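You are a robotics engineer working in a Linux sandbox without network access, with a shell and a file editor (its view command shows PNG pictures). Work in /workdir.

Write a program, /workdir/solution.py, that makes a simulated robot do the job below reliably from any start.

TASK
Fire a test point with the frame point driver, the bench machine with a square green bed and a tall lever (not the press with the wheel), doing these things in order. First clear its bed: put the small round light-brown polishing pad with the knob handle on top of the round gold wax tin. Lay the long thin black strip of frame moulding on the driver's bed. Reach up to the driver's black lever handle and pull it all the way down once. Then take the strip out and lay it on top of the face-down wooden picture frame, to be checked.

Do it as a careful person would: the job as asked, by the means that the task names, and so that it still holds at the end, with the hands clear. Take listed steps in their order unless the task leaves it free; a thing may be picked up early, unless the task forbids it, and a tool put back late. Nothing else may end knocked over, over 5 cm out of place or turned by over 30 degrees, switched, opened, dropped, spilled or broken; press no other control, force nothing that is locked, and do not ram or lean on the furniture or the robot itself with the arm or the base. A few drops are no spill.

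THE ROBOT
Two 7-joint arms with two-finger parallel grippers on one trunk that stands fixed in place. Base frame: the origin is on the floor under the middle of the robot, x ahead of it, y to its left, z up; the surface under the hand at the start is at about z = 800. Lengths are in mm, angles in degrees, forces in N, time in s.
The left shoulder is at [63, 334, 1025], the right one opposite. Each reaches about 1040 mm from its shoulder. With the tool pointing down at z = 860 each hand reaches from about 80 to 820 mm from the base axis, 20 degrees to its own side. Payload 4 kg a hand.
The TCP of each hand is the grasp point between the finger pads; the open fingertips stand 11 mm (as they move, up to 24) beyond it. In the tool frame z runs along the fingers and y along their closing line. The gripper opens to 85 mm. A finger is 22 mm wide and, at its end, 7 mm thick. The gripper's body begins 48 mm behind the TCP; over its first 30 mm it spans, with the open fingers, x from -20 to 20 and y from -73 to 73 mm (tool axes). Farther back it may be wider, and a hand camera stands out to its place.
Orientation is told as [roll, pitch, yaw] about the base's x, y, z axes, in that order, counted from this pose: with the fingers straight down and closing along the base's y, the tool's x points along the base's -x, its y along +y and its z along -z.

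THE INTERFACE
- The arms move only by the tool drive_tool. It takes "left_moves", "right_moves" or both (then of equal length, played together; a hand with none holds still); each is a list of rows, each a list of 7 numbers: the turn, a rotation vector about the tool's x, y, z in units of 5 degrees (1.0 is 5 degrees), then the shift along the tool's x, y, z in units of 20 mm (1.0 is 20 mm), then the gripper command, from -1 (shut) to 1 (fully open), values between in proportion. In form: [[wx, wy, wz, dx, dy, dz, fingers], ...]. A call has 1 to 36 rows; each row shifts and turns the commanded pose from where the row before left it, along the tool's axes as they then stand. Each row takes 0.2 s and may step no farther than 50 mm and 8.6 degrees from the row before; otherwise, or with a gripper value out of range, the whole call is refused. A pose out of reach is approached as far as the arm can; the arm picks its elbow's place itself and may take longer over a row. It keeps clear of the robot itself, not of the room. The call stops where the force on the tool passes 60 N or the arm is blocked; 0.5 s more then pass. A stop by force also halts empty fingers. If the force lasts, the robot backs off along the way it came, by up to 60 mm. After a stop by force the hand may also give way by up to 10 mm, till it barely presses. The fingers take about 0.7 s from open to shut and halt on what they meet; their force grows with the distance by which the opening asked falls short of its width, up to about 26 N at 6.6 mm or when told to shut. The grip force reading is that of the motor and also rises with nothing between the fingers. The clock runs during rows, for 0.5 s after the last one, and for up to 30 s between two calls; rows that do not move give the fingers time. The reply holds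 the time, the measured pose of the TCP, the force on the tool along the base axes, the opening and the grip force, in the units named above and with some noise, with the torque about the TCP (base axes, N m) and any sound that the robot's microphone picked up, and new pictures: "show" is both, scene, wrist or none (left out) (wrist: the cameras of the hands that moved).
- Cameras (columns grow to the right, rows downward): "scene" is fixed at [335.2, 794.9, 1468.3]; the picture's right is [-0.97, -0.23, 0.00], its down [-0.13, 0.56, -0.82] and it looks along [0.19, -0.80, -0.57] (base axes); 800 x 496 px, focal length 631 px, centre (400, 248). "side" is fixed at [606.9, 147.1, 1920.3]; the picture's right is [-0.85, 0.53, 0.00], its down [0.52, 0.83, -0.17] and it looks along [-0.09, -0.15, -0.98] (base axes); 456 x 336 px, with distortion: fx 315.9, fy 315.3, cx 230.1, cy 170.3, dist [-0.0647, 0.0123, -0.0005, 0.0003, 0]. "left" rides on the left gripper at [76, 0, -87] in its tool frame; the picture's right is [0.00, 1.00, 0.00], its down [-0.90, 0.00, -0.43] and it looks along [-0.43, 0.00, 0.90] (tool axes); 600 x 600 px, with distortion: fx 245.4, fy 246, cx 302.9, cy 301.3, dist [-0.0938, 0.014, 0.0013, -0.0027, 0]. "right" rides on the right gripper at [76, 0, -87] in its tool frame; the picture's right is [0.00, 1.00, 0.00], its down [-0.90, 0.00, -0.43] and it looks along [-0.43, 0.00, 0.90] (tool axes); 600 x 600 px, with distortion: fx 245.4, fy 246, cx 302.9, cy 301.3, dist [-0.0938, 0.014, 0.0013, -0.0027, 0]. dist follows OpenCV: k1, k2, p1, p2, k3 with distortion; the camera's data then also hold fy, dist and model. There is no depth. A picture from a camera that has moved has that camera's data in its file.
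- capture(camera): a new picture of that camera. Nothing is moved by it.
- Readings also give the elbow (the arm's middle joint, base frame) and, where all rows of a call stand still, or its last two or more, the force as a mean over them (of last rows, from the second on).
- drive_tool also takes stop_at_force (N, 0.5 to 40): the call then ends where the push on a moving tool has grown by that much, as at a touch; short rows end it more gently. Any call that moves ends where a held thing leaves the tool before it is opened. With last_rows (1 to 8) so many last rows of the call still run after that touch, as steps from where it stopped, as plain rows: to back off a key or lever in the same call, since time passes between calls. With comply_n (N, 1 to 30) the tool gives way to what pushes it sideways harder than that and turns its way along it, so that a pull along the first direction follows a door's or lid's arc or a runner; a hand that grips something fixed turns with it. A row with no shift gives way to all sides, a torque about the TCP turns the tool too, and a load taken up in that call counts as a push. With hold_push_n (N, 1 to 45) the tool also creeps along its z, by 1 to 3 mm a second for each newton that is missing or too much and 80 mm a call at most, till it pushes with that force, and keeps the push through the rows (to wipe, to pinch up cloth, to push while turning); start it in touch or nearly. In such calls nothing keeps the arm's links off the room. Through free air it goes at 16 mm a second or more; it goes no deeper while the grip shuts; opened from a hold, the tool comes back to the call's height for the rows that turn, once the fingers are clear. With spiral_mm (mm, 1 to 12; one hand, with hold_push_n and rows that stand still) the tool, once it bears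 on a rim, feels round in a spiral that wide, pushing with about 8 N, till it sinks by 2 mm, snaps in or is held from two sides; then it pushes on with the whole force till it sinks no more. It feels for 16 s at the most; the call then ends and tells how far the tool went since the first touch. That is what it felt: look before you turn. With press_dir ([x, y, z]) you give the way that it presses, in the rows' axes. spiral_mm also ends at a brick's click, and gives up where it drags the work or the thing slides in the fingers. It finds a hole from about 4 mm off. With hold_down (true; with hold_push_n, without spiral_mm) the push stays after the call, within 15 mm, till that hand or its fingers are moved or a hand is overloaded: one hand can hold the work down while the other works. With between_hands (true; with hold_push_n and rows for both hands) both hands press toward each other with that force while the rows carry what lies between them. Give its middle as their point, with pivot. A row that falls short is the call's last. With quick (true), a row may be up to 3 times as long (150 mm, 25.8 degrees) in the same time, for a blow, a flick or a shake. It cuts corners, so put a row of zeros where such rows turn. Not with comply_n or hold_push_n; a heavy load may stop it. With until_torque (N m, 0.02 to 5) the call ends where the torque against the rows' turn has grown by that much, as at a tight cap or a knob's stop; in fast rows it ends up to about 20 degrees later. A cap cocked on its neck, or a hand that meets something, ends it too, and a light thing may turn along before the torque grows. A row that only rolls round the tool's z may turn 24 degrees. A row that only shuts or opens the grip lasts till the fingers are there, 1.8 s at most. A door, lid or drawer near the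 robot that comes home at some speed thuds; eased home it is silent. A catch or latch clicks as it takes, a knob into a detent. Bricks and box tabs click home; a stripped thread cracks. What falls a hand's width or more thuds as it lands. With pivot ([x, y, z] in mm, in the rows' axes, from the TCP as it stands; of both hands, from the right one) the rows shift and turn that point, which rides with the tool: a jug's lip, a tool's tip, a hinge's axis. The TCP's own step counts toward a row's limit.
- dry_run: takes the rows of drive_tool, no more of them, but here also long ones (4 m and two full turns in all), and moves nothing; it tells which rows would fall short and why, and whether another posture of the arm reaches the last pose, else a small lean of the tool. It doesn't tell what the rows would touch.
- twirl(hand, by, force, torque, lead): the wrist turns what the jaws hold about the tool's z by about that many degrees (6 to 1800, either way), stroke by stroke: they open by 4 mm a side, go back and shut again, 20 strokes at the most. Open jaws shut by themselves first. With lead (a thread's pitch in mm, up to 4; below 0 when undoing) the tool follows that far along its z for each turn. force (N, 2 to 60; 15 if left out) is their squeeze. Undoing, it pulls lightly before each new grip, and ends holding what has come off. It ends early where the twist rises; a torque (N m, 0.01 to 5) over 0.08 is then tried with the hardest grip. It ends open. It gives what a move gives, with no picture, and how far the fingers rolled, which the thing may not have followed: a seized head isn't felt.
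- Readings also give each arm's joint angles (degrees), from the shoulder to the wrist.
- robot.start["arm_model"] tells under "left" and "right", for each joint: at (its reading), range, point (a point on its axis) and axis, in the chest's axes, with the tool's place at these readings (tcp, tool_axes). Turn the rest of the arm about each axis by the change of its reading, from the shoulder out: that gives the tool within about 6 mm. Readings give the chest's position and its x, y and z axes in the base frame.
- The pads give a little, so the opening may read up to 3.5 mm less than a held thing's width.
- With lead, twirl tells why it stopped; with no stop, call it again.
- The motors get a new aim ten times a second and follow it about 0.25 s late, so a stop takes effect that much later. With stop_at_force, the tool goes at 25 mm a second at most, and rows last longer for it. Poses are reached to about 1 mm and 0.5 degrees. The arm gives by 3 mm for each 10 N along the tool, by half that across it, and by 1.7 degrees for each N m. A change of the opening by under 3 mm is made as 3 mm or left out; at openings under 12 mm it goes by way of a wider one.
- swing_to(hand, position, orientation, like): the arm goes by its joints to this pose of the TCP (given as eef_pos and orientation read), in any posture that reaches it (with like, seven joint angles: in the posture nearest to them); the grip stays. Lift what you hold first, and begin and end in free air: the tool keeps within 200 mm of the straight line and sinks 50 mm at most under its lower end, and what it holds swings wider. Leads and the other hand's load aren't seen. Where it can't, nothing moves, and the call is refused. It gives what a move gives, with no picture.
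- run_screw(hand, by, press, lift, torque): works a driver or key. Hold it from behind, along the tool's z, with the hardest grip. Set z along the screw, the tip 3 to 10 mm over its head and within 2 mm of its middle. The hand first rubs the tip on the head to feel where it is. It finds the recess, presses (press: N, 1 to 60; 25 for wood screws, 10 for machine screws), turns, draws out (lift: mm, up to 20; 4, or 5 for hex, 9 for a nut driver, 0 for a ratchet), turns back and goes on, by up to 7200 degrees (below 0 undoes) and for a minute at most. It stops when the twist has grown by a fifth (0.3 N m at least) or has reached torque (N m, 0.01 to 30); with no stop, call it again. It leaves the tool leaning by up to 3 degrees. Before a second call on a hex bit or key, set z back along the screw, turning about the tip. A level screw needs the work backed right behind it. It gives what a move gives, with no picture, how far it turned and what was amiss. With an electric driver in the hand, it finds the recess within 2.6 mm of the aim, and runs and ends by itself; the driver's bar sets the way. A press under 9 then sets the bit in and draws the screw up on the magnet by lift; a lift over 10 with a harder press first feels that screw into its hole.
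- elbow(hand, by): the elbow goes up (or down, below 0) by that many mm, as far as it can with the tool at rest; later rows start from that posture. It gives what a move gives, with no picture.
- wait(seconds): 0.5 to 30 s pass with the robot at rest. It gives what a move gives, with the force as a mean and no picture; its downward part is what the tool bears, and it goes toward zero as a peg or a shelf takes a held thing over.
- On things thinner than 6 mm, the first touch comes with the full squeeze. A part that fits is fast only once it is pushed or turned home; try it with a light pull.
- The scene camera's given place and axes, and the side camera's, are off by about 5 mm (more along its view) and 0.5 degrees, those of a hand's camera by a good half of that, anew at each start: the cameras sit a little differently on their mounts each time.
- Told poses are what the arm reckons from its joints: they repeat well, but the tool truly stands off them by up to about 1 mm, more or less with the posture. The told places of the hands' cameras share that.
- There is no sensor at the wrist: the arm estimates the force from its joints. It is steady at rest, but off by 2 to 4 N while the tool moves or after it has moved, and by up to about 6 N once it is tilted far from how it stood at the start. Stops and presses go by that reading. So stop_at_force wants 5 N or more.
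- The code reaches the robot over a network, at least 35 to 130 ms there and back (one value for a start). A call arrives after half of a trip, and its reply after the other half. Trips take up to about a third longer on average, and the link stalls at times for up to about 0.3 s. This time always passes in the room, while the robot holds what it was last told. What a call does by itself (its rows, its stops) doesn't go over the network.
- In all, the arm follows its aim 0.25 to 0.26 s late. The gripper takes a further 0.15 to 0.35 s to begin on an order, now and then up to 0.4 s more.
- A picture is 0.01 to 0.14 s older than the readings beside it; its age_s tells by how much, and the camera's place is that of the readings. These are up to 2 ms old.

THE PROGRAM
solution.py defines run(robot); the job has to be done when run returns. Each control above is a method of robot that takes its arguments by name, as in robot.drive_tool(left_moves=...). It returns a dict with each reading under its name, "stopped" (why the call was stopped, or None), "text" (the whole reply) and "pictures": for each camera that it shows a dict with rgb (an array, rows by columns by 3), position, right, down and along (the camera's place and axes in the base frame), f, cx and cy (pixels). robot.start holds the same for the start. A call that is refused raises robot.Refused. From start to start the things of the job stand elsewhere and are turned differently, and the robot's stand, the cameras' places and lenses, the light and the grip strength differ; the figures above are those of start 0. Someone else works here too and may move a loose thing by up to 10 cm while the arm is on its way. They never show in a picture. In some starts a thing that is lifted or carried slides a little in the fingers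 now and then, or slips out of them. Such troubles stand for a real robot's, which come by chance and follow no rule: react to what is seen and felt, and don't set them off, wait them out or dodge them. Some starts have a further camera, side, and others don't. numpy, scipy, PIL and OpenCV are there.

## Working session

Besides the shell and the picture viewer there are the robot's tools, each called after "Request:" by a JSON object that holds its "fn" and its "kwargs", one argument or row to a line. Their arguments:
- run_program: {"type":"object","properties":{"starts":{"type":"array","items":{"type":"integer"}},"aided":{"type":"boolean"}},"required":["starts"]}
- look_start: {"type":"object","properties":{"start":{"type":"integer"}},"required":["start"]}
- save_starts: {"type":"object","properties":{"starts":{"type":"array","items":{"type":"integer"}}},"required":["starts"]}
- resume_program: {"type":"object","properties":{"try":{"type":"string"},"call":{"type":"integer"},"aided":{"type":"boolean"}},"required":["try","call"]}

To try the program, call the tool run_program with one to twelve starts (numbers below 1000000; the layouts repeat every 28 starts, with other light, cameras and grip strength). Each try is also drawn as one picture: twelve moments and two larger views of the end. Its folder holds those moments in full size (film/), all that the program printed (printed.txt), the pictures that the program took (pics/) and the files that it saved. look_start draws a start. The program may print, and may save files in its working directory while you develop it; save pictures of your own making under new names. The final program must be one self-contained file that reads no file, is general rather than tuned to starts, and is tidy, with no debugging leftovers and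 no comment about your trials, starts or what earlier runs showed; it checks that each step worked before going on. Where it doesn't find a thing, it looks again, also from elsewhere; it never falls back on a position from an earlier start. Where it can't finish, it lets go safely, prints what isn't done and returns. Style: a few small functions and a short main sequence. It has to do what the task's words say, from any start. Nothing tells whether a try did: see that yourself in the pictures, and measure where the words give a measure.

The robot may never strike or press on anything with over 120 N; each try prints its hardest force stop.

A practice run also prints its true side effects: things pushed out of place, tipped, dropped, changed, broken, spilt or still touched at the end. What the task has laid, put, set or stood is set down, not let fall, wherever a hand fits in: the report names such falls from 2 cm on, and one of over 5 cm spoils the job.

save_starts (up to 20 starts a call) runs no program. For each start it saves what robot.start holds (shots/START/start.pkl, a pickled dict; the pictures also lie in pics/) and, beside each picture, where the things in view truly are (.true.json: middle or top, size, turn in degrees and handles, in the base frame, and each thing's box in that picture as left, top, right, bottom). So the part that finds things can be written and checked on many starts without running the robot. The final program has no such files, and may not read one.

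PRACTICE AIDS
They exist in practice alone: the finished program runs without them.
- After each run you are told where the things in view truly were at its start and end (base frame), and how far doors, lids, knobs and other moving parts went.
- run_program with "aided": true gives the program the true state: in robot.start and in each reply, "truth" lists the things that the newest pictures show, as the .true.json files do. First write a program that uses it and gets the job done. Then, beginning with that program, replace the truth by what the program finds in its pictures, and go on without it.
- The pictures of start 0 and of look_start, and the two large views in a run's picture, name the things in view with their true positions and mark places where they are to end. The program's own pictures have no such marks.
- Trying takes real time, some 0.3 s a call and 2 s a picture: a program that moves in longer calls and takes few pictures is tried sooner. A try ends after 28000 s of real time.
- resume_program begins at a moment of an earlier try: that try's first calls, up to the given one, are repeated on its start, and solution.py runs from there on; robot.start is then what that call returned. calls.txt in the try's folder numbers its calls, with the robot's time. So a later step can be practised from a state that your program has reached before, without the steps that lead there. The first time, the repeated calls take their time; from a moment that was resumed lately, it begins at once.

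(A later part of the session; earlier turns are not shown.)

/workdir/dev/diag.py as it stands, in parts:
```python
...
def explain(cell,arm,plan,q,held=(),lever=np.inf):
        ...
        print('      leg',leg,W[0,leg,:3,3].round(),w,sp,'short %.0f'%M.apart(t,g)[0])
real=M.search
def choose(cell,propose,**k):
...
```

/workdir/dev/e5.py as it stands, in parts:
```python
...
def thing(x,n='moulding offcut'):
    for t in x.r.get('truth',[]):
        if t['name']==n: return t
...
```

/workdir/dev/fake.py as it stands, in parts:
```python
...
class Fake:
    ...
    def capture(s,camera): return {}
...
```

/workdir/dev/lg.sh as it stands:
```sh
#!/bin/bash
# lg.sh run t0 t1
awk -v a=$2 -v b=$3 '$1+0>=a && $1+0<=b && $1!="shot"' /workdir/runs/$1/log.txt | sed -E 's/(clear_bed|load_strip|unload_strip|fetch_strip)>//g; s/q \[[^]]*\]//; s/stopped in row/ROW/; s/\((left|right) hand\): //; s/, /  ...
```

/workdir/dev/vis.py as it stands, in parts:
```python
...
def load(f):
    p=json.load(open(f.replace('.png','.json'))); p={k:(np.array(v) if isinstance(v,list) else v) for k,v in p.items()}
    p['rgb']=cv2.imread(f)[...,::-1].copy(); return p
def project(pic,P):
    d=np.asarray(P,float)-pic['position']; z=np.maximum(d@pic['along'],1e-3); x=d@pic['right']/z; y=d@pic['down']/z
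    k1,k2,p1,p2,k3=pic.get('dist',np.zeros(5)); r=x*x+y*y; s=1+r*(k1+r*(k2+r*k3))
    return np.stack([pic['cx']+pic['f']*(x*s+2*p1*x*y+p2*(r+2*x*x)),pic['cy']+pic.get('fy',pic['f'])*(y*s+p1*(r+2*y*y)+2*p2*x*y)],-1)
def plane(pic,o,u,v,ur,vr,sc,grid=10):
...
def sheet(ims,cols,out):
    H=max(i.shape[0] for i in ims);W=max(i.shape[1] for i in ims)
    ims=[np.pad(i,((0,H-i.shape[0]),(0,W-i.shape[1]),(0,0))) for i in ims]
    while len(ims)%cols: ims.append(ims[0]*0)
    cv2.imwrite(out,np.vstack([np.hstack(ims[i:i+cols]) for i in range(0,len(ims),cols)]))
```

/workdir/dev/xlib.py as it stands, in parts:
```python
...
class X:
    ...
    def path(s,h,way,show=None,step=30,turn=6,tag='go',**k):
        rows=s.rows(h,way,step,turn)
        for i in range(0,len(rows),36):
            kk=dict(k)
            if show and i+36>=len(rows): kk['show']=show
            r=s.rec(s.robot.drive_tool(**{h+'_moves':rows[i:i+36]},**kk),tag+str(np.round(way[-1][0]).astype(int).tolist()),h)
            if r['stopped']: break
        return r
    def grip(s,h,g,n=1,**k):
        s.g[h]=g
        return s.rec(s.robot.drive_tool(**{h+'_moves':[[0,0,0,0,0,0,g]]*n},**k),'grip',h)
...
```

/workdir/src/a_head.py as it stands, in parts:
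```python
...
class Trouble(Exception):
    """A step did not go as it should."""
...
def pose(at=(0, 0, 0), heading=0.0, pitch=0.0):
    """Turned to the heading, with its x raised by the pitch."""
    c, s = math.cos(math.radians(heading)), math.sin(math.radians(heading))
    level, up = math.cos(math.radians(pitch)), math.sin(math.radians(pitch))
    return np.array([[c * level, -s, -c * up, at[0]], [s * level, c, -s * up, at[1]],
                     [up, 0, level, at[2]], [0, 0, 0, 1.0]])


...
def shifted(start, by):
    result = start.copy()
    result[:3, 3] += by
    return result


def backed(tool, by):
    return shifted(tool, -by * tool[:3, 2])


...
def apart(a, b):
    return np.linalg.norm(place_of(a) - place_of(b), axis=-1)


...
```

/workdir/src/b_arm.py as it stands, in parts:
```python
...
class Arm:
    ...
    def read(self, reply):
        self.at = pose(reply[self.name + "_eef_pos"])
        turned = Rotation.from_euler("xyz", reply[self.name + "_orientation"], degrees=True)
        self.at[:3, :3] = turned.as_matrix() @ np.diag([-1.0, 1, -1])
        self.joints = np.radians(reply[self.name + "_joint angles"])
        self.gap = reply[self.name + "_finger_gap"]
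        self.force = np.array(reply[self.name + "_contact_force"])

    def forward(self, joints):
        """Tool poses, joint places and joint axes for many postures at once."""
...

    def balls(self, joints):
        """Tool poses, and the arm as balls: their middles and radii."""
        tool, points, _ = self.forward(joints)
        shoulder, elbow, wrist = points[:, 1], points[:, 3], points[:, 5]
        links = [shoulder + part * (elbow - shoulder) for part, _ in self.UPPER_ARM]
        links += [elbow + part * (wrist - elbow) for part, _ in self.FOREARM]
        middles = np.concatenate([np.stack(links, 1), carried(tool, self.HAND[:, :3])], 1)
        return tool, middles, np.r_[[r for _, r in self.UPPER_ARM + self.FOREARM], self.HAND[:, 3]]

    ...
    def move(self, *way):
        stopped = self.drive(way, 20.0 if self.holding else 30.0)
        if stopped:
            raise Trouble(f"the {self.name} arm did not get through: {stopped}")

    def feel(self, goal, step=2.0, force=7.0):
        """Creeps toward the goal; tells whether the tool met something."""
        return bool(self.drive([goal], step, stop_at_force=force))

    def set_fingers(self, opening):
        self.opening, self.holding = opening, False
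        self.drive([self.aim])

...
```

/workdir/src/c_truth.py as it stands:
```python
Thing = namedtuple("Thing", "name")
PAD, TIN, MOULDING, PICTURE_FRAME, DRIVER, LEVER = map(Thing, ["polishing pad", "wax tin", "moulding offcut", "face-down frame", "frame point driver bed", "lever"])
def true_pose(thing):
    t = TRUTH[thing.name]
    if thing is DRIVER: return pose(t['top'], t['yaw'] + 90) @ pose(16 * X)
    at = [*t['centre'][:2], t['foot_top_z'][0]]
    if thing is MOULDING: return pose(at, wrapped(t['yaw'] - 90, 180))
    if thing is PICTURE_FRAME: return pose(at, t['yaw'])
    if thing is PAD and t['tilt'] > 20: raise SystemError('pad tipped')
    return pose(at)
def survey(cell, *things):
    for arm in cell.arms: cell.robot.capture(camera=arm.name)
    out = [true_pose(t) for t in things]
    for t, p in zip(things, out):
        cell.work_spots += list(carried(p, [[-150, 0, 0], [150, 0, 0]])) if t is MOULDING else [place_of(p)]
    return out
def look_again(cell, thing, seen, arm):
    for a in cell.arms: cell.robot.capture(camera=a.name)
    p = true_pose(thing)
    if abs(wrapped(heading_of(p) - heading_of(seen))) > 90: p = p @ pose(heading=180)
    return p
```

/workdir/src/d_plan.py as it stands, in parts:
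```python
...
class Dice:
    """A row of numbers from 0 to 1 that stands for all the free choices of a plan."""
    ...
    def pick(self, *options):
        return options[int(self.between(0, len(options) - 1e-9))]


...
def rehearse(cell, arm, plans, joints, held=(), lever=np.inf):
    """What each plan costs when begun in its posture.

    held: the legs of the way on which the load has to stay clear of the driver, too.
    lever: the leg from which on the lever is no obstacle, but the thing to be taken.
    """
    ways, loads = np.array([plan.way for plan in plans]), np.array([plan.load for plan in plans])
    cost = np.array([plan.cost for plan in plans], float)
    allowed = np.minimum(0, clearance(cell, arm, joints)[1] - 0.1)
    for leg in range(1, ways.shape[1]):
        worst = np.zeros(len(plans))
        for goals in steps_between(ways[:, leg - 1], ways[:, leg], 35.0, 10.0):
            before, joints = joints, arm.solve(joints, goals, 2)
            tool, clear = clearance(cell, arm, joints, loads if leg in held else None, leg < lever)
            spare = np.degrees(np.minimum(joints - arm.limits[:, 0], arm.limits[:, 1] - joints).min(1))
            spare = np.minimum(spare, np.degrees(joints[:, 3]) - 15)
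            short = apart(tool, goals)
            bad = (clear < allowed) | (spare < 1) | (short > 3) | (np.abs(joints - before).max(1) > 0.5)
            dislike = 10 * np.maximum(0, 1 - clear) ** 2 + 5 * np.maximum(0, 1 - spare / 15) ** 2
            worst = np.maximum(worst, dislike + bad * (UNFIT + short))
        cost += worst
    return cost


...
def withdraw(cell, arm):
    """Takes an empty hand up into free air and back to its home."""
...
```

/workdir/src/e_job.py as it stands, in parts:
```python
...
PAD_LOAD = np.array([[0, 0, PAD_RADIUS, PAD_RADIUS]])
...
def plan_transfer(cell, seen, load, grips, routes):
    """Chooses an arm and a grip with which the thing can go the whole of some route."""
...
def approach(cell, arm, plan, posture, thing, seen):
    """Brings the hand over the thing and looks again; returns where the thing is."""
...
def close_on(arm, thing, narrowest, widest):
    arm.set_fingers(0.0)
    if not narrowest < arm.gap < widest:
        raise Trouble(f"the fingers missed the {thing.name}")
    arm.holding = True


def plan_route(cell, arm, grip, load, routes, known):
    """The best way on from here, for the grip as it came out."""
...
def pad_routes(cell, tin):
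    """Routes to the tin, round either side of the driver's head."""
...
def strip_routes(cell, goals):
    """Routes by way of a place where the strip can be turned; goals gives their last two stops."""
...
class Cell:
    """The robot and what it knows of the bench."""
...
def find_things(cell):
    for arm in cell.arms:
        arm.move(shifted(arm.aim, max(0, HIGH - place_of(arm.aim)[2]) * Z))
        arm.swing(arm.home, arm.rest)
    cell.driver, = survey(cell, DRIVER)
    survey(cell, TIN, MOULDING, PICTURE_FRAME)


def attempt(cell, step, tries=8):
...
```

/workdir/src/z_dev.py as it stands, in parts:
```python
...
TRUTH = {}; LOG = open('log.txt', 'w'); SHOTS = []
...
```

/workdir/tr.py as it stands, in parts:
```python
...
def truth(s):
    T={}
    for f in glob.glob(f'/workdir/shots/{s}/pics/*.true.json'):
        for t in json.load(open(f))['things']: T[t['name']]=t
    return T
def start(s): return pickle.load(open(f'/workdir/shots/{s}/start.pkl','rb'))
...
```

```bash
cd /workdir; echo S6; dev/lg.sh 011_start6 25 50; echo S5; dev/lg.sh 011_start5 80 92; echo S3; dev/lg.sh 011_start3 82 100;  dev/lg.sh 011_start3 262 278; python3 - <<'EOF'
import pickle
for r,n,rng in (('011_start6','polishing pad',range(4,10)),('011_start5','moulding offcut',range(14,19)),('011_start8','moulding offcut',range(14,19)),('011_start3','moulding offcut',range(16,26))):
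    D=pickle.load(open(f'/workdir/runs/{r}/shots.pkl','rb'))['shots']
    print(r,[(i,D[i]['state']['time_s'],n in D[i]['fresh'],[int(v) for v in D[i]['truth'][n]['centre']],int(D[i]['truth'][n]['yaw'])) for i in rng if i%2==0 or 0])
EOF
```

```text
S6
32.0 approach>swing right [308.6 -166.0 1220.2] [-0.1 16.3 -179.2]  F [0.9 0.3 0.7] gap 85.1  
34.4 approach>move right [381.7 -200.8 963.6] [0.0 16.3 -179.1]  F [0.5 2.6 -0.7] gap 85.1  
36.1 set_fingers right [381.7 -200.9 963.4] [0.0 16.3 -179.0]  F [0.7 2.4 -0.7] gap 60.5  
37.2 move right [397.9 -200.6 910.9] [0.2 16.1 -178.7]  F [-0.2 2.0 -0.7] gap 60.5  
39.6 feel right [410.3 -200.2 868.2] [0.2 16.3 -178.7]  F [0.9 0.9 -1.0] gap 60.5  
41.2 close_on>set_fingers right [410.2 -200.0 867.9] [0.2 16.3 -178.7]  F [1.3 0.9 -0.9] gap 0.0  
42.0 make_safe>set_fingers left [299.6 260.4 1270.0] [-0.3 25.1 179.9]  F [3.0 -1.7 1.0] gap 85.1  
43.2 make_safe>set_fingers right [410.2 -200.0 867.9] [0.2 16.3 -178.7]  F [1.3 0.9 -0.9] gap 9.9  
47.0 make_safe>withdraw>move right [368.1 -203.0 1220.4] [-0.1 16.4 -178.7]  F [2.7 1.4 -1.3] gap 9.9  
48.6 make_safe>withdraw>set_fingers right [368.1 -202.7 1219.9] [-0.1 16.4 -178.7]  F [0.6 1.7 -1.4] gap 85.1  
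S5
83.1 approach>swing right [444.5 1.3 1219.6] [-0.1 28.7 179.8]  F [1.0 -2.9 -2.5] gap 85.2  
86.3 approach>move right [565.9 161.0 915.3] [0.1 28.6 -179.7]  F [1.2 -3.6 0.9] gap 85.2  
88.1 set_fingers right [566.4 161.2 914.5] [0.1 28.6 -179.7]  F [1.6 -3.5 0.0] gap 37.9  
89.3 move right [599.7 160.7 854.4] [0.1 28.6 -179.8]  F [-1.0 -2.7 0.7] gap 37.9  
90.1 move right [613.9 161.3 846.9] [0.1 28.5 -179.7]  F [1.0 -4.3 -2.9] gap 37.9  
91.7 lower>feel right [614.1 161.2 841.0] [-0.4 28.8 -179.8]  F [1.9 -3.3 -2.0] gap 37.9 ROW 3 touch
S3
82.3 move left [504.8 211.2 852.7] [0.0 29.9 179.8]  F [0.7 -1.2 1.3] gap 38.0  
83.1 move left [519.7 210.7 847.1] [-0.1 29.9 179.8]  F [1.3 -0.7 0.4] gap 38.0  
84.3 lower>feel left [519.8 210.8 835.4] [0.0 29.9 179.8]  F [0.5 -0.8 -0.3] gap 38.0  
86.4 lower>feel left [519.4 210.0 825.3] [0.0 29.9 179.8]  F [1.3 -0.5 0.3] gap 38.0 ROW 8 touch
87.2 move left [519.4 210.4 826.1] [0.0 29.9 179.8]  F [1.5 -0.4 0.2] gap 38.0  
88.5 close_on>set_fingers left [519.4 210.1 826.3] [0.0 29.9 179.8]  F [1.7 -0.9 0.9] gap 22.0  
90.7 move left [520.3 210.4 829.5] [0.0 29.9 179.8]  F [1.4 0.0 -0.6] gap 22.0  
91.9 move left [520.0 210.3 877.7] [-0.1 30.0 179.7]  F [1.1 -1.4 0.6] gap 0.0 ROW 3 the held thing left the tool; the commanded p 
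93.0 make_safe>set_fingers left [519.9 210.1 877.5] [0.0 30.0 179.7]  F [1.0 -1.8 0.7] gap 9.9  
96.6 make_safe>withdraw>move left [511.0 196.6 1220.2] [0.0 29.9 179.7]  F [1.7 -0.2 0.8] gap 9.9  
98.2 make_safe>withdraw>set_fingers left [510.8 196.1 1220.5] [0.0 30.0 179.7]  F [1.7 -0.3 1.2] gap 85.3  
100.0 make_safe>withdraw>swing left [299.3 260.3 1269.9] [-0.1 25.3 179.9]  F [1.2 -0.4 0.9] gap 85.3  
262.3 move left [523.1 -159.1 868.4] [0.1 42.4 89.8]  F [-0.5 0.2 0.0] gap 30.4  
263.5 lower>feel left [523.6 -158.7 856.4] [0.0 42.6 89.8]  F [0.6 0.6 0.9] gap 30.4  
265.5 lower>feel left [523.6 -158.8 851.3] [-0.4 42.7 89.5]  F [0.2 0.4 0.8] gap 30.4 ROW 7 touch
266.2 move left [523.9 -158.8 852.1] [-0.4 42.7 89.6]  F [0.2 0.3 0.0] gap 30.4  
267.6 close_on>set_fingers left [523.9 -158.9 852.4] [0.2 42.6 89.9]  F [0.5 0.0 0.1] gap 22.0  
270.3 move left [465.2 -157.9 855.8] [0.1 42.5 90.0]  F [0.4 1.2 -0.8] gap 22.0  
271.3 move left [464.7 -158.7 876.0] [0.2 42.5 89.9]  F [0.0 1.0 -0.6] gap 22.0  
273.7 move left [442.6 29.4 876.5] [0.5 42.4 64.5]  F [0.4 0.4 -0.9] gap 0.0 ROW 10 the held thing left the tool; the commanded  
274.9 make_safe>set_fingers left [442.7 29.1 876.8] [0.5 42.4 64.5]  F [0.3 0.2 -1.0] gap 9.9  
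011_start6 [(4, 19.3, True, [410, -200, 847], 90), (6, 34.4, True, [410, -200, 847], 90), (8, 50.1, True, [479, -223, 847], 95)]
011_start5 [(14, 70.8, True, [698, 161, 808], 90), (16, 86.3, True, [698, 161, 808], 90), (18, 101.5, True, [646, 185, 808], 90)]
011_start8 [(14, 67.8, True, [548, 211, 808], 90), (16, 81.5, True, [548, 211, 808], 90), (18, 95.5, True, [496, 224, 808], 91)]
011_start3 [(16, 79.0, True, [598, 211, 808], 90), (18, 100.8, True, [596, 211, 808], 90), (20, 115.6, True, [596, 211, 808], 90), (22, 138.4, True, [597, 211, 808], 90), (24, 152.8, True, [597, 211, 808], 90)]
```

```bash
cd /workdir; echo S6; dev/lg.sh 011_start6 60 100 125 | cut -c1-110; echo S3; dev/lg.sh 011_start3 112 135 110;  dev/lg.sh 011_start3 298 312 130
```

```text
S6
60.8 approach>swing right [364.0 -328.6 1219.7] [0.0 29.9 173.8]  F [0.5 1.8 -0.3] gap 85.1  
63.4 approach>move right [428.9 -218.4 954.9] [0.1 30.2 173.8]  F [0.7 2.3 -1.0] gap 85.1  
65.1 set_fingers right [428.9 -218.4 954.9] [0.0 30.3 173.8]  F [0.8 2.2 -1.1] gap 60.5  
66.3 move right [456.9 -221.5 907.8] [0.1 30.4 173.8]  F [0.5 1.6 -1.6] gap 60.5  
68.8 feel right [478.9 -223.5 868.1] [0.2 30.5 173.8]  F [0.8 2.0 -0.3] gap 60.5  
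70.7 close_on>set_fingers right [478.8 -224.0 868.4] [-0.2 30.3 173.7]  F [0.2 2.0 0.0] gap 28.4  
72.9 make_safe>set_fingers left [299.6 260.4 1270.0] [-0.3 25.1 179.9]  F [1.6 0.0 -0.1] gap 85.1  
74.1 make_safe>feel right [480.0 -223.5 868.3] [-0.2 30.3 173.8]  F [0.8 2.2 0.2] gap 28.4 ROW 3 touch
75.3 make_safe>set_fingers right [480.0 -223.5 868.3] [-0.2 30.3 173.8]  F [1.2 2.5 -0.6] gap 37.6  
79.5 make_safe>withdraw>move right [366.8 -254.4 1220.2] [-0.1 30.4 173.9]  F [1.8 1.8 -1.8] gap 37.6  
81.1 make_safe>withdraw>set_fingers right [366.8 -254.4 1219.9] [0.0 30.4 173.9]  F [1.5 1.5 -1.6] gap 85.1  
82.8 make_safe>withdraw>swing right [299.7 -260.1 1269.9] [0.0 24.9 179.9]  F [0.4 1.6 -1.3] gap 85.1  
95.7 approach>swing left [409.9 -78.9 1219.9] [-0.4 33.4 163.5]  F [0.9 -0.7 0.2] gap 85.1  
98.4 approach>move left [426.6 -208.3 952.2] [0.0 33.7 163.8]  F [0.7 -0.7 1.1] gap 85.1  
99.9 set_fingers left [426.9 -207.6 952.4] [0.5 33.3 164.1]  F [1.7 -1.9 0.9] gap 60.5  
S3
112.5 approach>swing left [340.0 184.6 1219.7] [0.0 29.6 179.9]  F [1.6 0.1 1.3] gap 85.3  
115.6 approach>move left [465.4 210.4 914.6] [0.2 29.8 180.0]  F [2.1 -1.6 -0.4] gap 85.3  
117.5 set_fingers left [465.6 210.5 915.1] [0.2 29.8 180.0]  F [2.0 -1.8 -0.2] gap 37.7  
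119.1 move left [500.7 210.7 853.8] [0.2 29.8 -180.0]  F [0.9 -0.4 -0.2] gap 37.7  
120.0 move left [515.7 211.4 848.0] [0.2 29.8 -180.0]  F [1.0 -1.8 0.4] gap 37.7  
121.2 lower>feel left [515.7 211.1 836.2] [0.2 29.8 180.0]  F [0.1 -1.5 0.7] gap 37.7  
123.5 lower>feel left [514.8 210.8 825.4] [0.0 30.1 179.9]  F [-1.7 -0.7 0.9] gap 37.7 ROW 9 touch
124.3 move left [515.0 210.9 826.0] [0.1 30.1 179.9]  F [-1.4 -0.7 0.1] gap 37.7  
125.7 close_on>set_fingers left [515.0 211.1 826.3] [0.0 30.1 179.9]  F [-1.6 -0.8 0.1] gap 22.0  
128.2 make_safe>feel left [515.1 211.0 826.4] [0.0 30.2 179.9]  F [-1.7 -0.9 -0.3] gap 22.0 ROW 3 touch
129.6 make_safe>set_fingers left [515.1 211.0 826.3] [0.0 30.2 179.9]  F [-1.2 -1.0 -0.3] gap 30.7  
134.1 make_safe>withdraw>move left [523.5 217.4 1219.3] [0.1 30.1 179.9]  F [1.4 -1.2 -1.9] gap 30.7  
300.0 approach>swing right [346.0 -110.7 1220.1] [-0.1 16.0 -113.9]  F [-1.2 -0.4 -1.1] gap 85.3  
302.6 approach>move right [422.5 -131.4 934.7] [-0.2 16.0 -113.9]  F [-1.4 0.7 -0.7] gap 85.3  
304.1 set_fingers right [422.3 -131.5 935.1] [-0.1 16.0 -113.9]  F [-1.0 0.8 -1.0] gap 38.3  
305.3 move right [430.6 -114.7 867.5] [-0.1 16.0 -113.9]  F [-2.0 0.6 -1.5] gap 38.3  
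306.0 move right [434.0 -107.0 858.9] [-0.1 15.9 -114.0]  F [-1.8 -1.4 -2.7] gap 38.3  
307.2 lower>feel right [433.2 -106.2 847.6] [-0.1 16.0 -113.9]  F [-1.8 0.6 -0.8] gap 38.3  
308.5 lower>feel right [434.5 -106.8 846.7] [-0.1 16.0 -113.9]  F [-2.3 1.1 -1.3] gap 38.3 ROW 4 touch
309.3 make_safe>set_fingers left [299.9 260.1 1269.9] [0.0 24.9 179.9]  F [1.8 -1.7 -1.1] gap 85.3  
310.4 make_safe>set_fingers right [434.3 -106.9 846.7] [-0.1 16.0 -113.9]  F [-2.4 1.1 -1.8] gap 47.6  
```

```bash
cd /workdir; grep "^125.7\|^88.5" runs/011_start3/log.txt | cut -c1-150; grep "^70.7" runs/011_start6/log.txt | cut -c1-150; cat > dev/d2.py <<'EOF'
import sys,numpy as np,pickle
sys.argv=['x']; 
import fake
M=fake.M
src=open('/workdir/dev/diag.py').read()
exec(src[src.index('i=fake'):src.index('real=M.search')])
def case(n,hand,q,grip,load,mk):
    f=fake.Fake(n); cell=M.Cell(f); M.find_things(cell); arm=cell.arms[hand]; arm.joints=np.radians(q); arm.aim=arm.at=arm.forward(arm.joints[None])[0][0]
    got=[]; real=M.search
    def search(*a): got.append(real(*a)); return got[-1]
    M.search=search
    routes=mk(cell)
    try: M.plan_route(cell,arm,grip(arm),load,routes,routes(M.Dice(np.random.rand(32))))
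    except M.Trouble as e: print(e)
    M.search=real; print(got[0][0]); explain(cell,arm,got[0][1],arm.joints,held=(2,3,4))
import re
def q_of(run,t): 
    l=[l for l in open(f'/workdir/runs/{run}/log.txt') if l.startswith(t)][0]; return np.array(eval(re.search(r'q (\[.*?\])',l).group(1)))+0.
def sr(cell):
    def goals(d):
        a=d.pick(-90,90); return cell.driver@M.pose(M.BEFORE_RAM*M.X,a),cell.driver@M.pose(M.UNDER_RAM*M.X,a)
    return M.strip_routes(cell,goals)
case(3,0,q_of('011_start3','125.7'),lambda a:np.linalg.inv(M.pose([597,211,800]))@a.at,M.STRIP_LOAD,sr)
case(6,1,q_of('011_start6','70.7'),lambda a:np.linalg.inv(M.pose([479,-223,822]))@a.at,M.PAD_LOAD,lambda c:M.pad_routes(c,M.true_pose(M.TIN)))
EOF
cd dev; python3 d2.py
```

```text
88.5 load_strip>fetch_strip>close_on>set_fingers left [519.4, 210.1, 826.3] [0.0, 29.9, 179.8] q [48, 34, 37, 129, 56, -12, -79] F [1.7, -0.9, 0.9] ga
125.7 load_strip>fetch_strip>close_on>set_fingers left [515.0, 211.1, 826.3] [0.0, 30.1, 179.9] q [13, 31, -11, 128, 116, 18, -134] F [-1.6, -0.8, 0.1
70.7 clear_bed>close_on>set_fingers right [478.8, -224.0, 868.4] [-0.2, 30.3, 173.7] q [33, 21, 10, 132, 91, 10, -118] F [0.2, 2.0, 0.0] gap 28.4  
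4.770051305678235
      leg 1 [523. 210. 833.] (54, 'room', 3) (17, 4) short 0
      leg 2 [523. 210. 880.] (60, 'room', 4) (18, 4) short 2
      leg 3 [457.  49. 880.] (42, 'Lhead', 12) (17, 4) short 0
      leg 4 [ 464. -146.  880.] (33, 'Lhead', 6) (38, 4) short 0
      leg 5 [ 464. -146.  852.] (51, 'head', 19) (42, 5) short 0
      leg 6 [ 521. -146.  852.] (25, 'rod', 15) (40, 5) short 0
no clear way was found
1021.8174675786353
      leg 1 [ 483. -212.  899.] (8, 'room', 5) (15, 4) short 2
      leg 2 [428. -28. 899.] (5, 'rod', 15) (17, 4) short 0
      leg 3 [711. -28. 899.] (42, 'room', 4) (40, 4) short 0
      leg 4 [741. -74. 899.] (31, 'handle', 7) (51, 4) short 0
      leg 5 [ 785. -140.  899.] (31, 'handle', 7) (50, 4) short 0
      leg 6 [ 785. -140.  862.] (21, 'handle', 6) (51, 4) short 0
```

```bash
cd /workdir; cat > dev/data.py <<'EOF'
import pickle,cv2,numpy as np,functools
@functools.lru_cache(4)
def run(r):
    D=pickle.load(open(f'/workdir/runs/{r}/shots.pkl','rb'))
    for s in D['shots']:
        s['pic']['rgb']=cv2.imdecode(s['pic']['rgb'],1)
    return D
EOF
python3 - <<'EOF'
import sys; sys.path.insert(0,'/workdir/dev')
import data,cv2,numpy as np,vis
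S=data.run('011_start5')['shots']
print([(i,s['who'].split('>')[-2][:8],s['camera'][0]) for i,s in enumerate(S) if i%2==0])
ims=[S[i]['pic']['rgb'][:400,:,::-1] for i in (0,1)]
S=data.run('011_start8')['shots']
ims+=[S[i]['pic']['rgb'][:400,:,::-1] for i in (22,23)]
vis.sheet(ims,2,'/tmp/a.png')
EOF
```

```text
[(0, 'find_thi', 'l'), (2, 'find_thi', 'l'), (4, 'clear_be', 'l'), (6, 'approach', 'l'), (8, 'set_on', 'l'), (10, 'set_on', 'l'), (12, 'clear_be', 'l'), (14, 'load_str', 'l'), (16, 'approach', 'l'), (18, 'load_str', 'l'), (20, 'approach', 'l'), (22, 'load_str', 'l'), (24, 'unload_s', 'l'), (26, 'approach', 'l'), (28, 'set_on', 'l'), (30, 'set_on', 'l'), (32, 'unload_s', 'l')]
```

View /tmp/a.png

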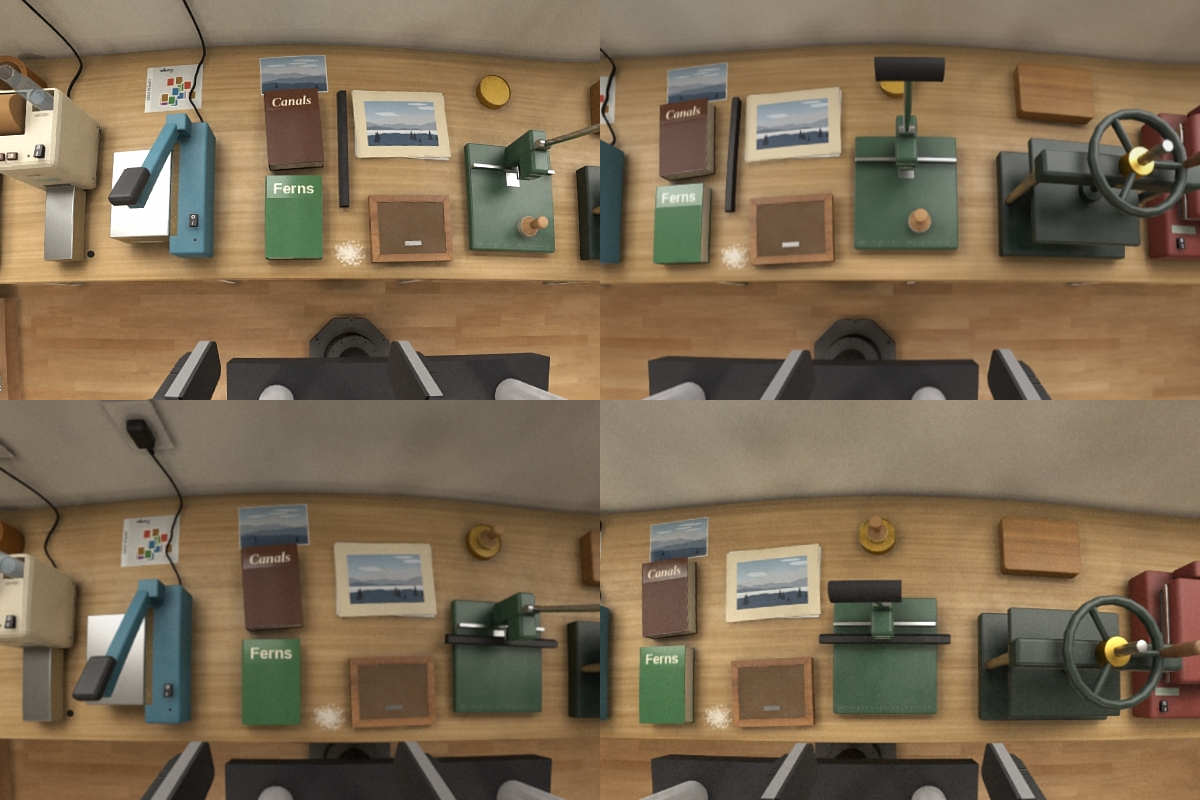

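```bash
cd /workdir; python3 - <<'EOF'
import sys; sys.path.insert(0,'/workdir/dev')
import data,cv2,numpy as np,vis
ims=[]
for r in ('011_start5','011_start0'):
    S=data.run(r)['shots']; seen=set()
    for i,s in enumerate(S):
        if 'look_again' in s['who'] and s['state'][s['camera']+'_eef_pos'][2]<1100:
            k=s['who']
            if k in seen and 'set_on' not in k or (k in seen and 'unload' in k): continue
            seen.add(k); ims.append(cv2.resize(s['pic']['rgb'][:480,60:540,::-1],(300,300),interpolation=cv2.INTER_AREA))
vis.sheet(ims,4,'/tmp/a.png'); print(len(ims))
EOF
```

```text
12
```

View /tmp/a.png

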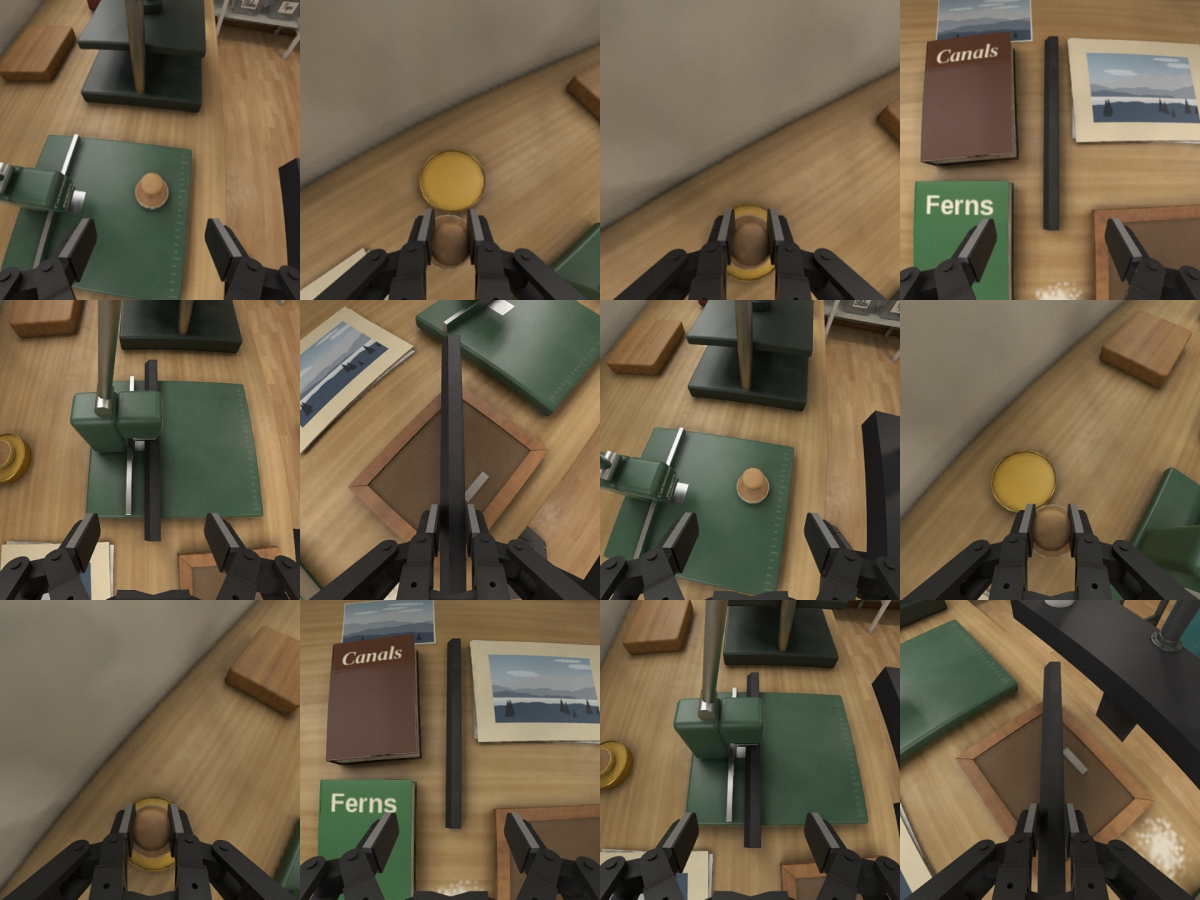

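```bash
cd /workdir; cat > dev/stats.py <<'EOF'
import sys; sys.path.insert(0,'/workdir/dev'); sys.path.insert(0,'/workdir')
import data,cv2,numpy as np,vis,tr,pickle
def feat(rgb):
    l=np.log(cv2.GaussianBlur(rgb,(0,0),0.8).astype(np.float32)+4); return np.stack([l.mean(2),l[...,0]-l[...,1],l[...,2]-l[...,1]],-1)
def samp(pic,F,P):
    uv=vis.project(pic,P); ok=(uv>0).all(1)&(uv<599).all(1)&(uv[:,1]<318+0.7*np.maximum(0,abs(uv[:,0]-303)-125)); uv=uv[ok].round().astype(int); return F[uv[:,1],uv[:,0]]
def grid(c,sx,sy,z,n=9): return np.array([[c[0]+x,c[1]+y,z] for x in np.linspace(-sx,sx,n) for y in np.linspace(-sy,sy,n)])
def wood(pic,F):
    f=samp(pic,F,grid([600,0],300,700,800,80)); m=f[(f[:,1]>0.08)&(f[:,2]<-0.15)]; w=np.median(m,0)
    for _ in range(5): w=np.median(m[(abs(m-w)<[.4,.06,.12]).all(1)],0)
    return w
rows={}
def add(pic,T):
    F=feat(pic['rgb']); w=wood(pic,F); rows.setdefault('WOOD',[]).append(w); F=F-w
    b=T['frame point driver bed']['top']; c=lambda n:T[n]['centre']
    for n,P in dict(bed=grid([b[0]-40,b[1]+70],50,30,822),tin=grid(c('wax tin'),22,22,813),knob=grid(c('polishing pad'),6,6,868),strip=grid(c('moulding offcut'),130,4,812),
        back=grid(c('face-down frame'),50,65,812),border=np.r_[grid([c('face-down frame')[0]+71,c('face-down frame')[1]],2,60,816),grid([c('face-down frame')[0],c('face-down frame')[1]+91],50,2,816)],
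        ferns=grid([b[0]-69,b[1]+550],30,40,830),canals=grid([b[0]+150,b[1]+550],30,40,830),block=grid([b[0]+301,b[1]-380],30,40,830),woodnear=grid([b[0]+260,b[1]-150],60,50,800),press=grid([b[0]-70,b[1]-380],15,50,902)).items():
        f=samp(pic,F,P)
        if len(f)>40: rows.setdefault(n,[]).append(np.r_[np.median(f,0),np.median(abs(f-np.median(f,0)),0)*1.5])
for r in ['009_start1','009_start15']+['011_start%d'%i for i in (0,3,4,5,6,8)]:
    S=data.run(r)['shots']
    for s in S[:2]: add(s['pic'],s['truth'] if 'wax tin' in s['truth'] else S[1]['truth'])
    if r[-1] in '08': print(r,[np.round(wood(s['pic'],feat(s['pic']['rgb'])),2).tolist() for s in S if s['camera']=='left'][::3])
for n in range(40):
    for h in ('left','right'): add(tr.start(n)['pictures'][h],tr.truth(n))
np.set_printoptions(precision=2,suppress=True,linewidth=150)
for n,v in rows.items(): v=np.array(v); print('%-9s'%n,len(v),'p5',np.percentile(v[:,:3],5,0),'med',np.median(v[:,:3],0),'p95',np.percentile(v[:,:3],95,0),'within',np.median(v[:,3:],0))
EOF
python3 dev/stats.py 2>&1 | grep -v Warn | tail -16
```

```text
011_start0 [[4.829999923706055, 0.1899999976158142, -0.3499999940395355], [4.78000020980835, 0.20000000298023224, -0.3700000047683716], [4.699999809265137, 0.1899999976158142, -0.36000001430511475], [4.650000095367432, 0.1899999976158142, -0.36000001430511475], [4.869999885559082, 0.20000000298023224, -0.3700000047683716]]
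011_start8 [[4.630000114440918, 0.23000000417232513, -0.3700000047683716], [4.599999904632568, 0.23000000417232513, -0.3700000047683716], [4.550000190734863, 0.23000000417232513, -0.3700000047683716], [4.53000020980835, 0.23000000417232513, -0.3700000047683716], [4.590000152587891, 0.23000000417232513, -0.3700000047683716], [4.519999980926514, 0.23000000417232513, -0.36000001430511475]]
WOOD      96 p5 [ 4.66  0.16 -0.39] med [ 4.87  0.2  -0.34] p95 [ 5.01  0.26 -0.3 ] within []
bed       91 p5 [-0.49 -0.45  0.1 ] med [-0.31 -0.4   0.15] p95 [-0.   -0.3   0.22] within [0.04 0.02 0.01]
tin       17 p5 [-0.92 -0.09 -0.51] med [-0.02  0.03 -0.45] p95 [0.04 0.04 0.08] within [0.05 0.01 0.04]
knob      75 p5 [ 0.06  0.01 -0.04] med [ 0.13  0.04 -0.01] p95 [0.2  0.05 0.05] within [0.02 0.01 0.01]
strip     48 p5 [-1.23 -0.17  0.15] med [-0.48 -0.14  0.27] p95 [-0.28 -0.07  0.31] within [0.09 0.02 0.03]
back      96 p5 [-0.44  0.02  0.02] med [-0.39  0.04  0.04] p95 [-0.31  0.05  0.06] within [0.03 0.01 0.02]
border    96 p5 [-0.21  0.05 -0.02] med [-0.1   0.08  0.04] p95 [0.02 0.12 0.07] within [0.07 0.02 0.03]
ferns     96 p5 [-0.34 -0.6  -0.06] med [-0.28 -0.55 -0.02] p95 [-0.21 -0.51  0.  ] within [0.02 0.01 0.01]
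canals    52 p5 [-0.49  0.04  0.18] med [-0.38  0.06  0.2 ] p95 [-0.27  0.1   0.23] within [0.03 0.01 0.01]
woodnear  35 p5 [-0.1  -0.23 -0.01] med [ 0.01 -0.01  0.02] p95 [0.09 0.   0.04] within [0.06 0.02 0.03]
block     25 p5 [-0.97 -0.13 -0.07] med [-0.35 -0.05  0.21] p95 [-0.06  0.1   0.29] within [0.22 0.03 0.04]
press     53 p5 [-0.99 -0.3   0.2 ] med [-0.79 -0.25  0.24] p95 [-0.63 -0.23  0.27] within [0.1  0.02 0.01]
```

```bash
cd /workdir; python3 - <<'EOF'
import sys; sys.path.insert(0,'/workdir/dev'); sys.path.insert(0,'/workdir')
import cv2,numpy as np,vis,tr
ims=[]
for n in (2,7,9,11,13,19,21,24):
    p=tr.start(n)['pictures']['left']; b=tr.truth(n)['frame point driver bed']['top']
    ims.append(vis.plane(p,[b[0],b[1],812],[0,-1,0],[1,0,0],(-620,130),(-200,400),0.4,grid=2000))
vis.sheet(ims,4,'/tmp/a.png')
EOF
```

```text
(no output)
```

View /tmp/a.png

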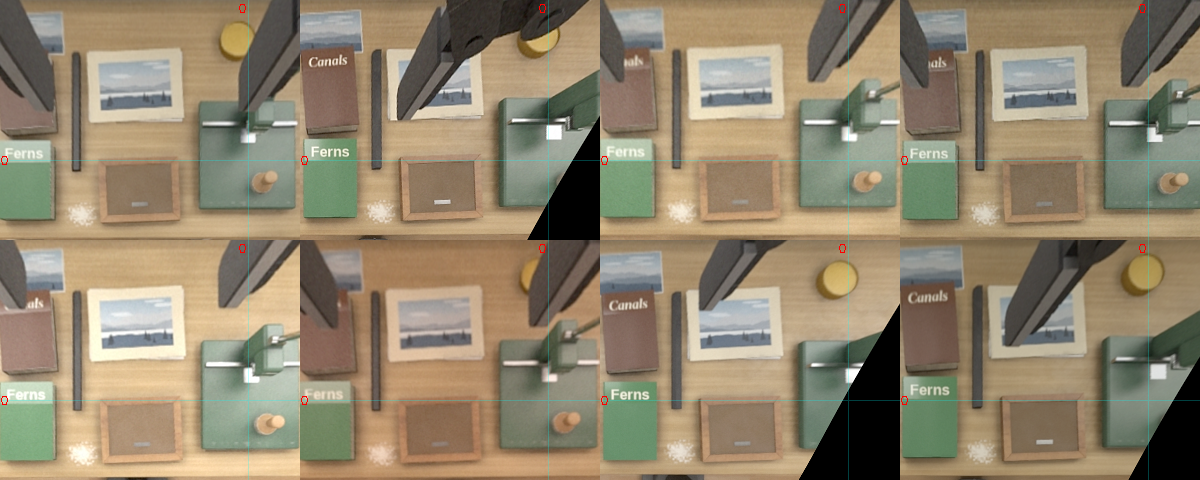

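```bash
cd /workdir/src; python3 - <<'EOF'
p='/workdir/src/d_plan.py'; s=open(p).read()
old=s[s.index("            spare = np.degrees(np.minimum(joints"):s.index("            bad = (clear")]
s=s.replace(old,"            spare, short = arm.spare(joints), apart(tool, goals)\n").replace("(short > 3)","(short > 6)")
open(p,'w').write(s)
p='/workdir/src/b_arm.py'; s=open(p).read()
s=s.replace('''    def balls(self''','''    def spare(self, joints):
        """How far the postures are from a joint's limit, a straight elbow or a locked wrist or shoulder."""
        limit = np.minimum(joints - self.limits[:, 0], self.limits[:, 1] - joints).min(1)
        lock = np.hypot(np.sin(joints[:, [1, 5]]), np.cos(joints[:, [2, 4]])).min(1)
        return np.min([np.degrees(limit), np.degrees(joints[:, 3]) - 15, 0.5 * np.degrees(lock) - 4], 0)

    def balls(self''')
open(p,'w').write(s)
EOF
cat > ../dev/e6.py <<'EOF'

def true_pose(thing, real=true_pose):
    t = TRUTH[thing.name]
    if thing is PAD: return pose([*t['centre'][:2], t['foot_top_z'][0]])
    return real(thing)
def tell(n): t = TRUTH[n]; return [int(v) for v in (*t['centre'], t['yaw'], t['tilt'])]
def pad_round(cell):
    pad, tin = survey(cell, PAD, TIN)
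    if TRUTH['polishing pad']['tilt'] > 20: return
    spots = [(-60, 60), (30, 170), (190, 150), (200, -120), (-40, -170), (170, -30)]
    to = cell.driver @ pose([*spots[cell.count % 6], -22]) 
    if cell.count % 6 == 5: to = shifted(tin, [-42, 10, 0])
    arm, plan, posture = plan_transfer(cell, pad, PAD_LOAD, pad_grips, pad_routes(cell, shifted(to, 25 * Z)))
    grip, route = plan.choice
    grasp = approach(cell, arm, plan, posture, PAD, pad) @ grip
    arm.set_fingers(60.0); arm.move(backed(grasp, 55)); look_again(cell, PAD, pad, arm)
    if arm.feel(grasp, step=5.0): raise Trouble("met")
    close_on(arm, PAD, 18, 34)
    way = plan_route(cell, arm, grip, PAD_LOAD, pad_routes(cell, shifted(to, 25 * Z)), route)
    for k in range(2):
        arm.move(*way[:-1]); arm.move(*way[-2::-1])
    arm.move(*way[:-1]); g = arm.gap
    cell.robot.capture(camera=arm.name); print('held', tell('polishing pad'), g, end=' ')
    arm.set_fingers(60.0); withdraw(cell, arm)
def real_run(robot):
    cell = Cell(robot); find_things(cell)
    for cell.count in range(6):
        attempt(cell, pad_round, 1); survey(cell, PAD); print(cell.count, tell('polishing pad'), tell('wax tin'))
EOF
cat a_head.py b_arm.py c_truth.py d_plan.py e_job.py z_dev.py ../dev/e6.py > ../solution.py
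```

```text
(no output)
```

Request:
{"fn": "run_program", "kwargs": {
  "starts": [3,0],
  "aided": true
}}

```text
start 3: the program ran to its end; ended at 273 s after 139 calls; force stops 0; side effects: wax pad tipped; wax pad was dropped, not set down; picture: runs/012_start3/film.png
truly, at the start (base frame, mm): polishing pad middle [410.0, -250.0, 847.0], turned 90.0 degrees; wax tin middle [780.0, -200.0, 808.0], turned 90.0 degrees; moulding offcut middle [598.0, 211.0, 808.0], turned 90.0 degrees; frame point driver bed top [469.0, -220.0, 822.0], turned -90.0 degrees; frame point driver lever middle [525.0, -220.0, 1050.0], turned to -0.0 degrees (shut 0.0, open 62.0); face-down frame middle [400.0, 50.0, 808.0], turned -88.0 degrees
truly, at the end (base frame, mm): polishing pad middle [669.0, -118.0, 820.0], turned 61.0 degrees; wax tin middle [780.0, -200.0, 808.0], turned 90.0 degrees; moulding offcut middle [598.0, 211.0, 808.0], turned 90.0 degrees; frame point driver bed top [469.0, -220.0, 822.0], turned -90.0 degrees; frame point driver lever middle [525.0, -220.0, 1050.0], turned to -0.0 degrees (shut 0.0, open 62.0); face-down frame middle [400.0, 50.0, 808.0], turned -88.0 degrees
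truly, parts that move: frame point driver lever turns from 0 (shut) to 62 (open) degrees: -0 at the start, -0 to -0 on the way, -0 at the end; frame point driver ram slides from 0 (shut) to 30 (open) mm: -0 at the start, -0 to -0 on the way, -0 at the end; book press platen slides from 0 (shut) to 60 (open) mm: -0 at the start, -0 to -0 on the way, -0 at the end; book press wheel turns from 0 (shut) to 1800 (open) degrees: 0 at the start, 0 to 0 on the way, 0 at the end
pad_round: the fingers missed the polishing pad
0 [383, -173, 847, 87, 0] [780, -200, 808, 90, 0]
held [517, -53, 875, 78, 4] 28.4 1 [534, -68, 825, 69, 0] [780, -200, 808, 90, 0]
held [674, -70, 876, 76, 0] 28.4 2 [675, -82, 828, 66, 8] [780, -200, 808, 90, 0]
pad_round: the thing slipped out of the fingers
3 [670, -157, 825, 29, 0] [780, -200, 808, 90, 0]
pad_round: the thing slipped out of the fingers
4 [665, -207, 825, 45, 0] [780, -200, 808, 90, 0]
held [739, -190, 875, 26, 3] 28.4 5 [669, -118, 820, 61, 105] [780, -200, 808, 90, 0]

start 0: the program ran to its end; ended at 208 s after 112 calls; force stops 0; side effects: wax pad tipped; wax pad was dropped, not set down; picture: runs/012_start0/film.png
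truly, at the start (base frame, mm): polishing pad middle [460.0, -150.0, 847.0], turned 90.0 degrees; wax tin middle [830.0, -100.0, 808.0], turned 90.0 degrees; moulding offcut middle [648.0, 311.0, 808.0], turned 90.0 degrees; frame point driver bed top [519.0, -120.0, 822.0], turned -90.0 degrees; frame point driver lever middle [575.0, -120.0, 1050.0], turned to -0.0 degrees (shut 0.0, open 62.0); face-down frame middle [450.0, 150.0, 808.0], turned -88.0 degrees
truly, at the end (base frame, mm): polishing pad middle [798.0, -286.0, 820.0], turned 30.0 degrees; wax tin middle [830.0, -100.0, 808.0], turned 90.0 degrees; moulding offcut middle [648.0, 311.0, 808.0], turned 90.0 degrees; frame point driver bed top [519.0, -120.0, 822.0], turned -90.0 degrees; frame point driver lever middle [575.0, -120.0, 1050.0], turned to -0.0 degrees (shut 0.0, open 62.0); face-down frame middle [450.0, 150.0, 808.0], turned -88.0 degrees; book press wheel middle [510.0, -507.0, 1024.0], turned to 0.0 degrees (shut 0.0, open 1800.0)
truly, parts that move: frame point driver lever turns from 0 (shut) to 62 (open) degrees: -0 at the start, -0 to -0 on the way, -0 at the end; book press wheel turns from 0 (shut) to 1800 (open) degrees: 0 at the start, 0 to 0 on the way, 0 at the end; frame point driver ram slides from 0 (shut) to 30 (open) mm: -0 at the start, -0 to -0 on the way, -0 at the end; book press platen slides from 0 (shut) to 60 (open) mm: -0 at the start, -0 to -0 on the way, -0 at the end
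held [475, -58, 876, 93, 1] 28.1 0 [479, -56, 847, 97, 0] [830, -100, 808, 90, 0]
held [565, 51, 875, 92, 4] 28.1 1 [600, 54, 825, 92, 0] [830, -100, 808, 90, 0]
held [724, 28, 876, 94, 5] 28.1 2 [721, 21, 828, 115, 9] [830, -100, 808, 90, 0]
held [735, -239, 878, 109, 1] 28.3 3 [798, -286, 820, 30, 105] [830, -100, 808, 90, 0]
4 [798, -286, 820, 30, 105] [830, -100, 808, 90, 0]
5 [798, -286, 820, 30, 105] [830, -100, 808, 90, 0]
```

```bash
cd /workdir; python3 - <<'EOF'
import sys; sys.path.insert(0,'/workdir/dev')
import data,cv2,numpy as np,vis
ims=[]
for r in ('012_start3','012_start0'):
    S=data.run(r)['shots']; last=None
    for i,s in enumerate(S):
        if s['who']=='survey' and s['camera']=='right':
            t=s['truth']['polishing pad']; c=np.array(t['centre'])
            if c[2]>840 or (last is not None and np.abs(c-last).max()<5): continue
            last=c
            if len(ims)>=12 and t['tilt']<20: continue
            for k in (i-1,i):
                p=S[k]['pic']; u,v=vis.project(p,c).round().astype(int); im=np.pad(p['rgb'],((40,40),(40,40),(0,0)))[v+10:v+70,u+10:u+70,::-1]
                ims.append(cv2.resize(im,(200,200),interpolation=cv2.INTER_CUBIC))
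print(t)
S=data.run('012_start3')['shots']
for s in [s for s in S if s['who']=='pad_round>look_again' and s['state'][s['camera']+'_eef_pos'][2]<1100][1:5]: ims.append(cv2.resize(s['pic']['rgb'][200:400,200:400,::-1],(200,200)))
vis.sheet(ims,6,'/tmp/a.png'); print(len(ims))
EOF
```

```text
{'name': 'polishing pad', 'centre': [798.0, -286.0, 820.0], 'size': [50.0, 50.0, 50.0], 'yaw': 30.0, 'tilt': 105, 'foot_top_z': [781.0, 860.0]}
18
```

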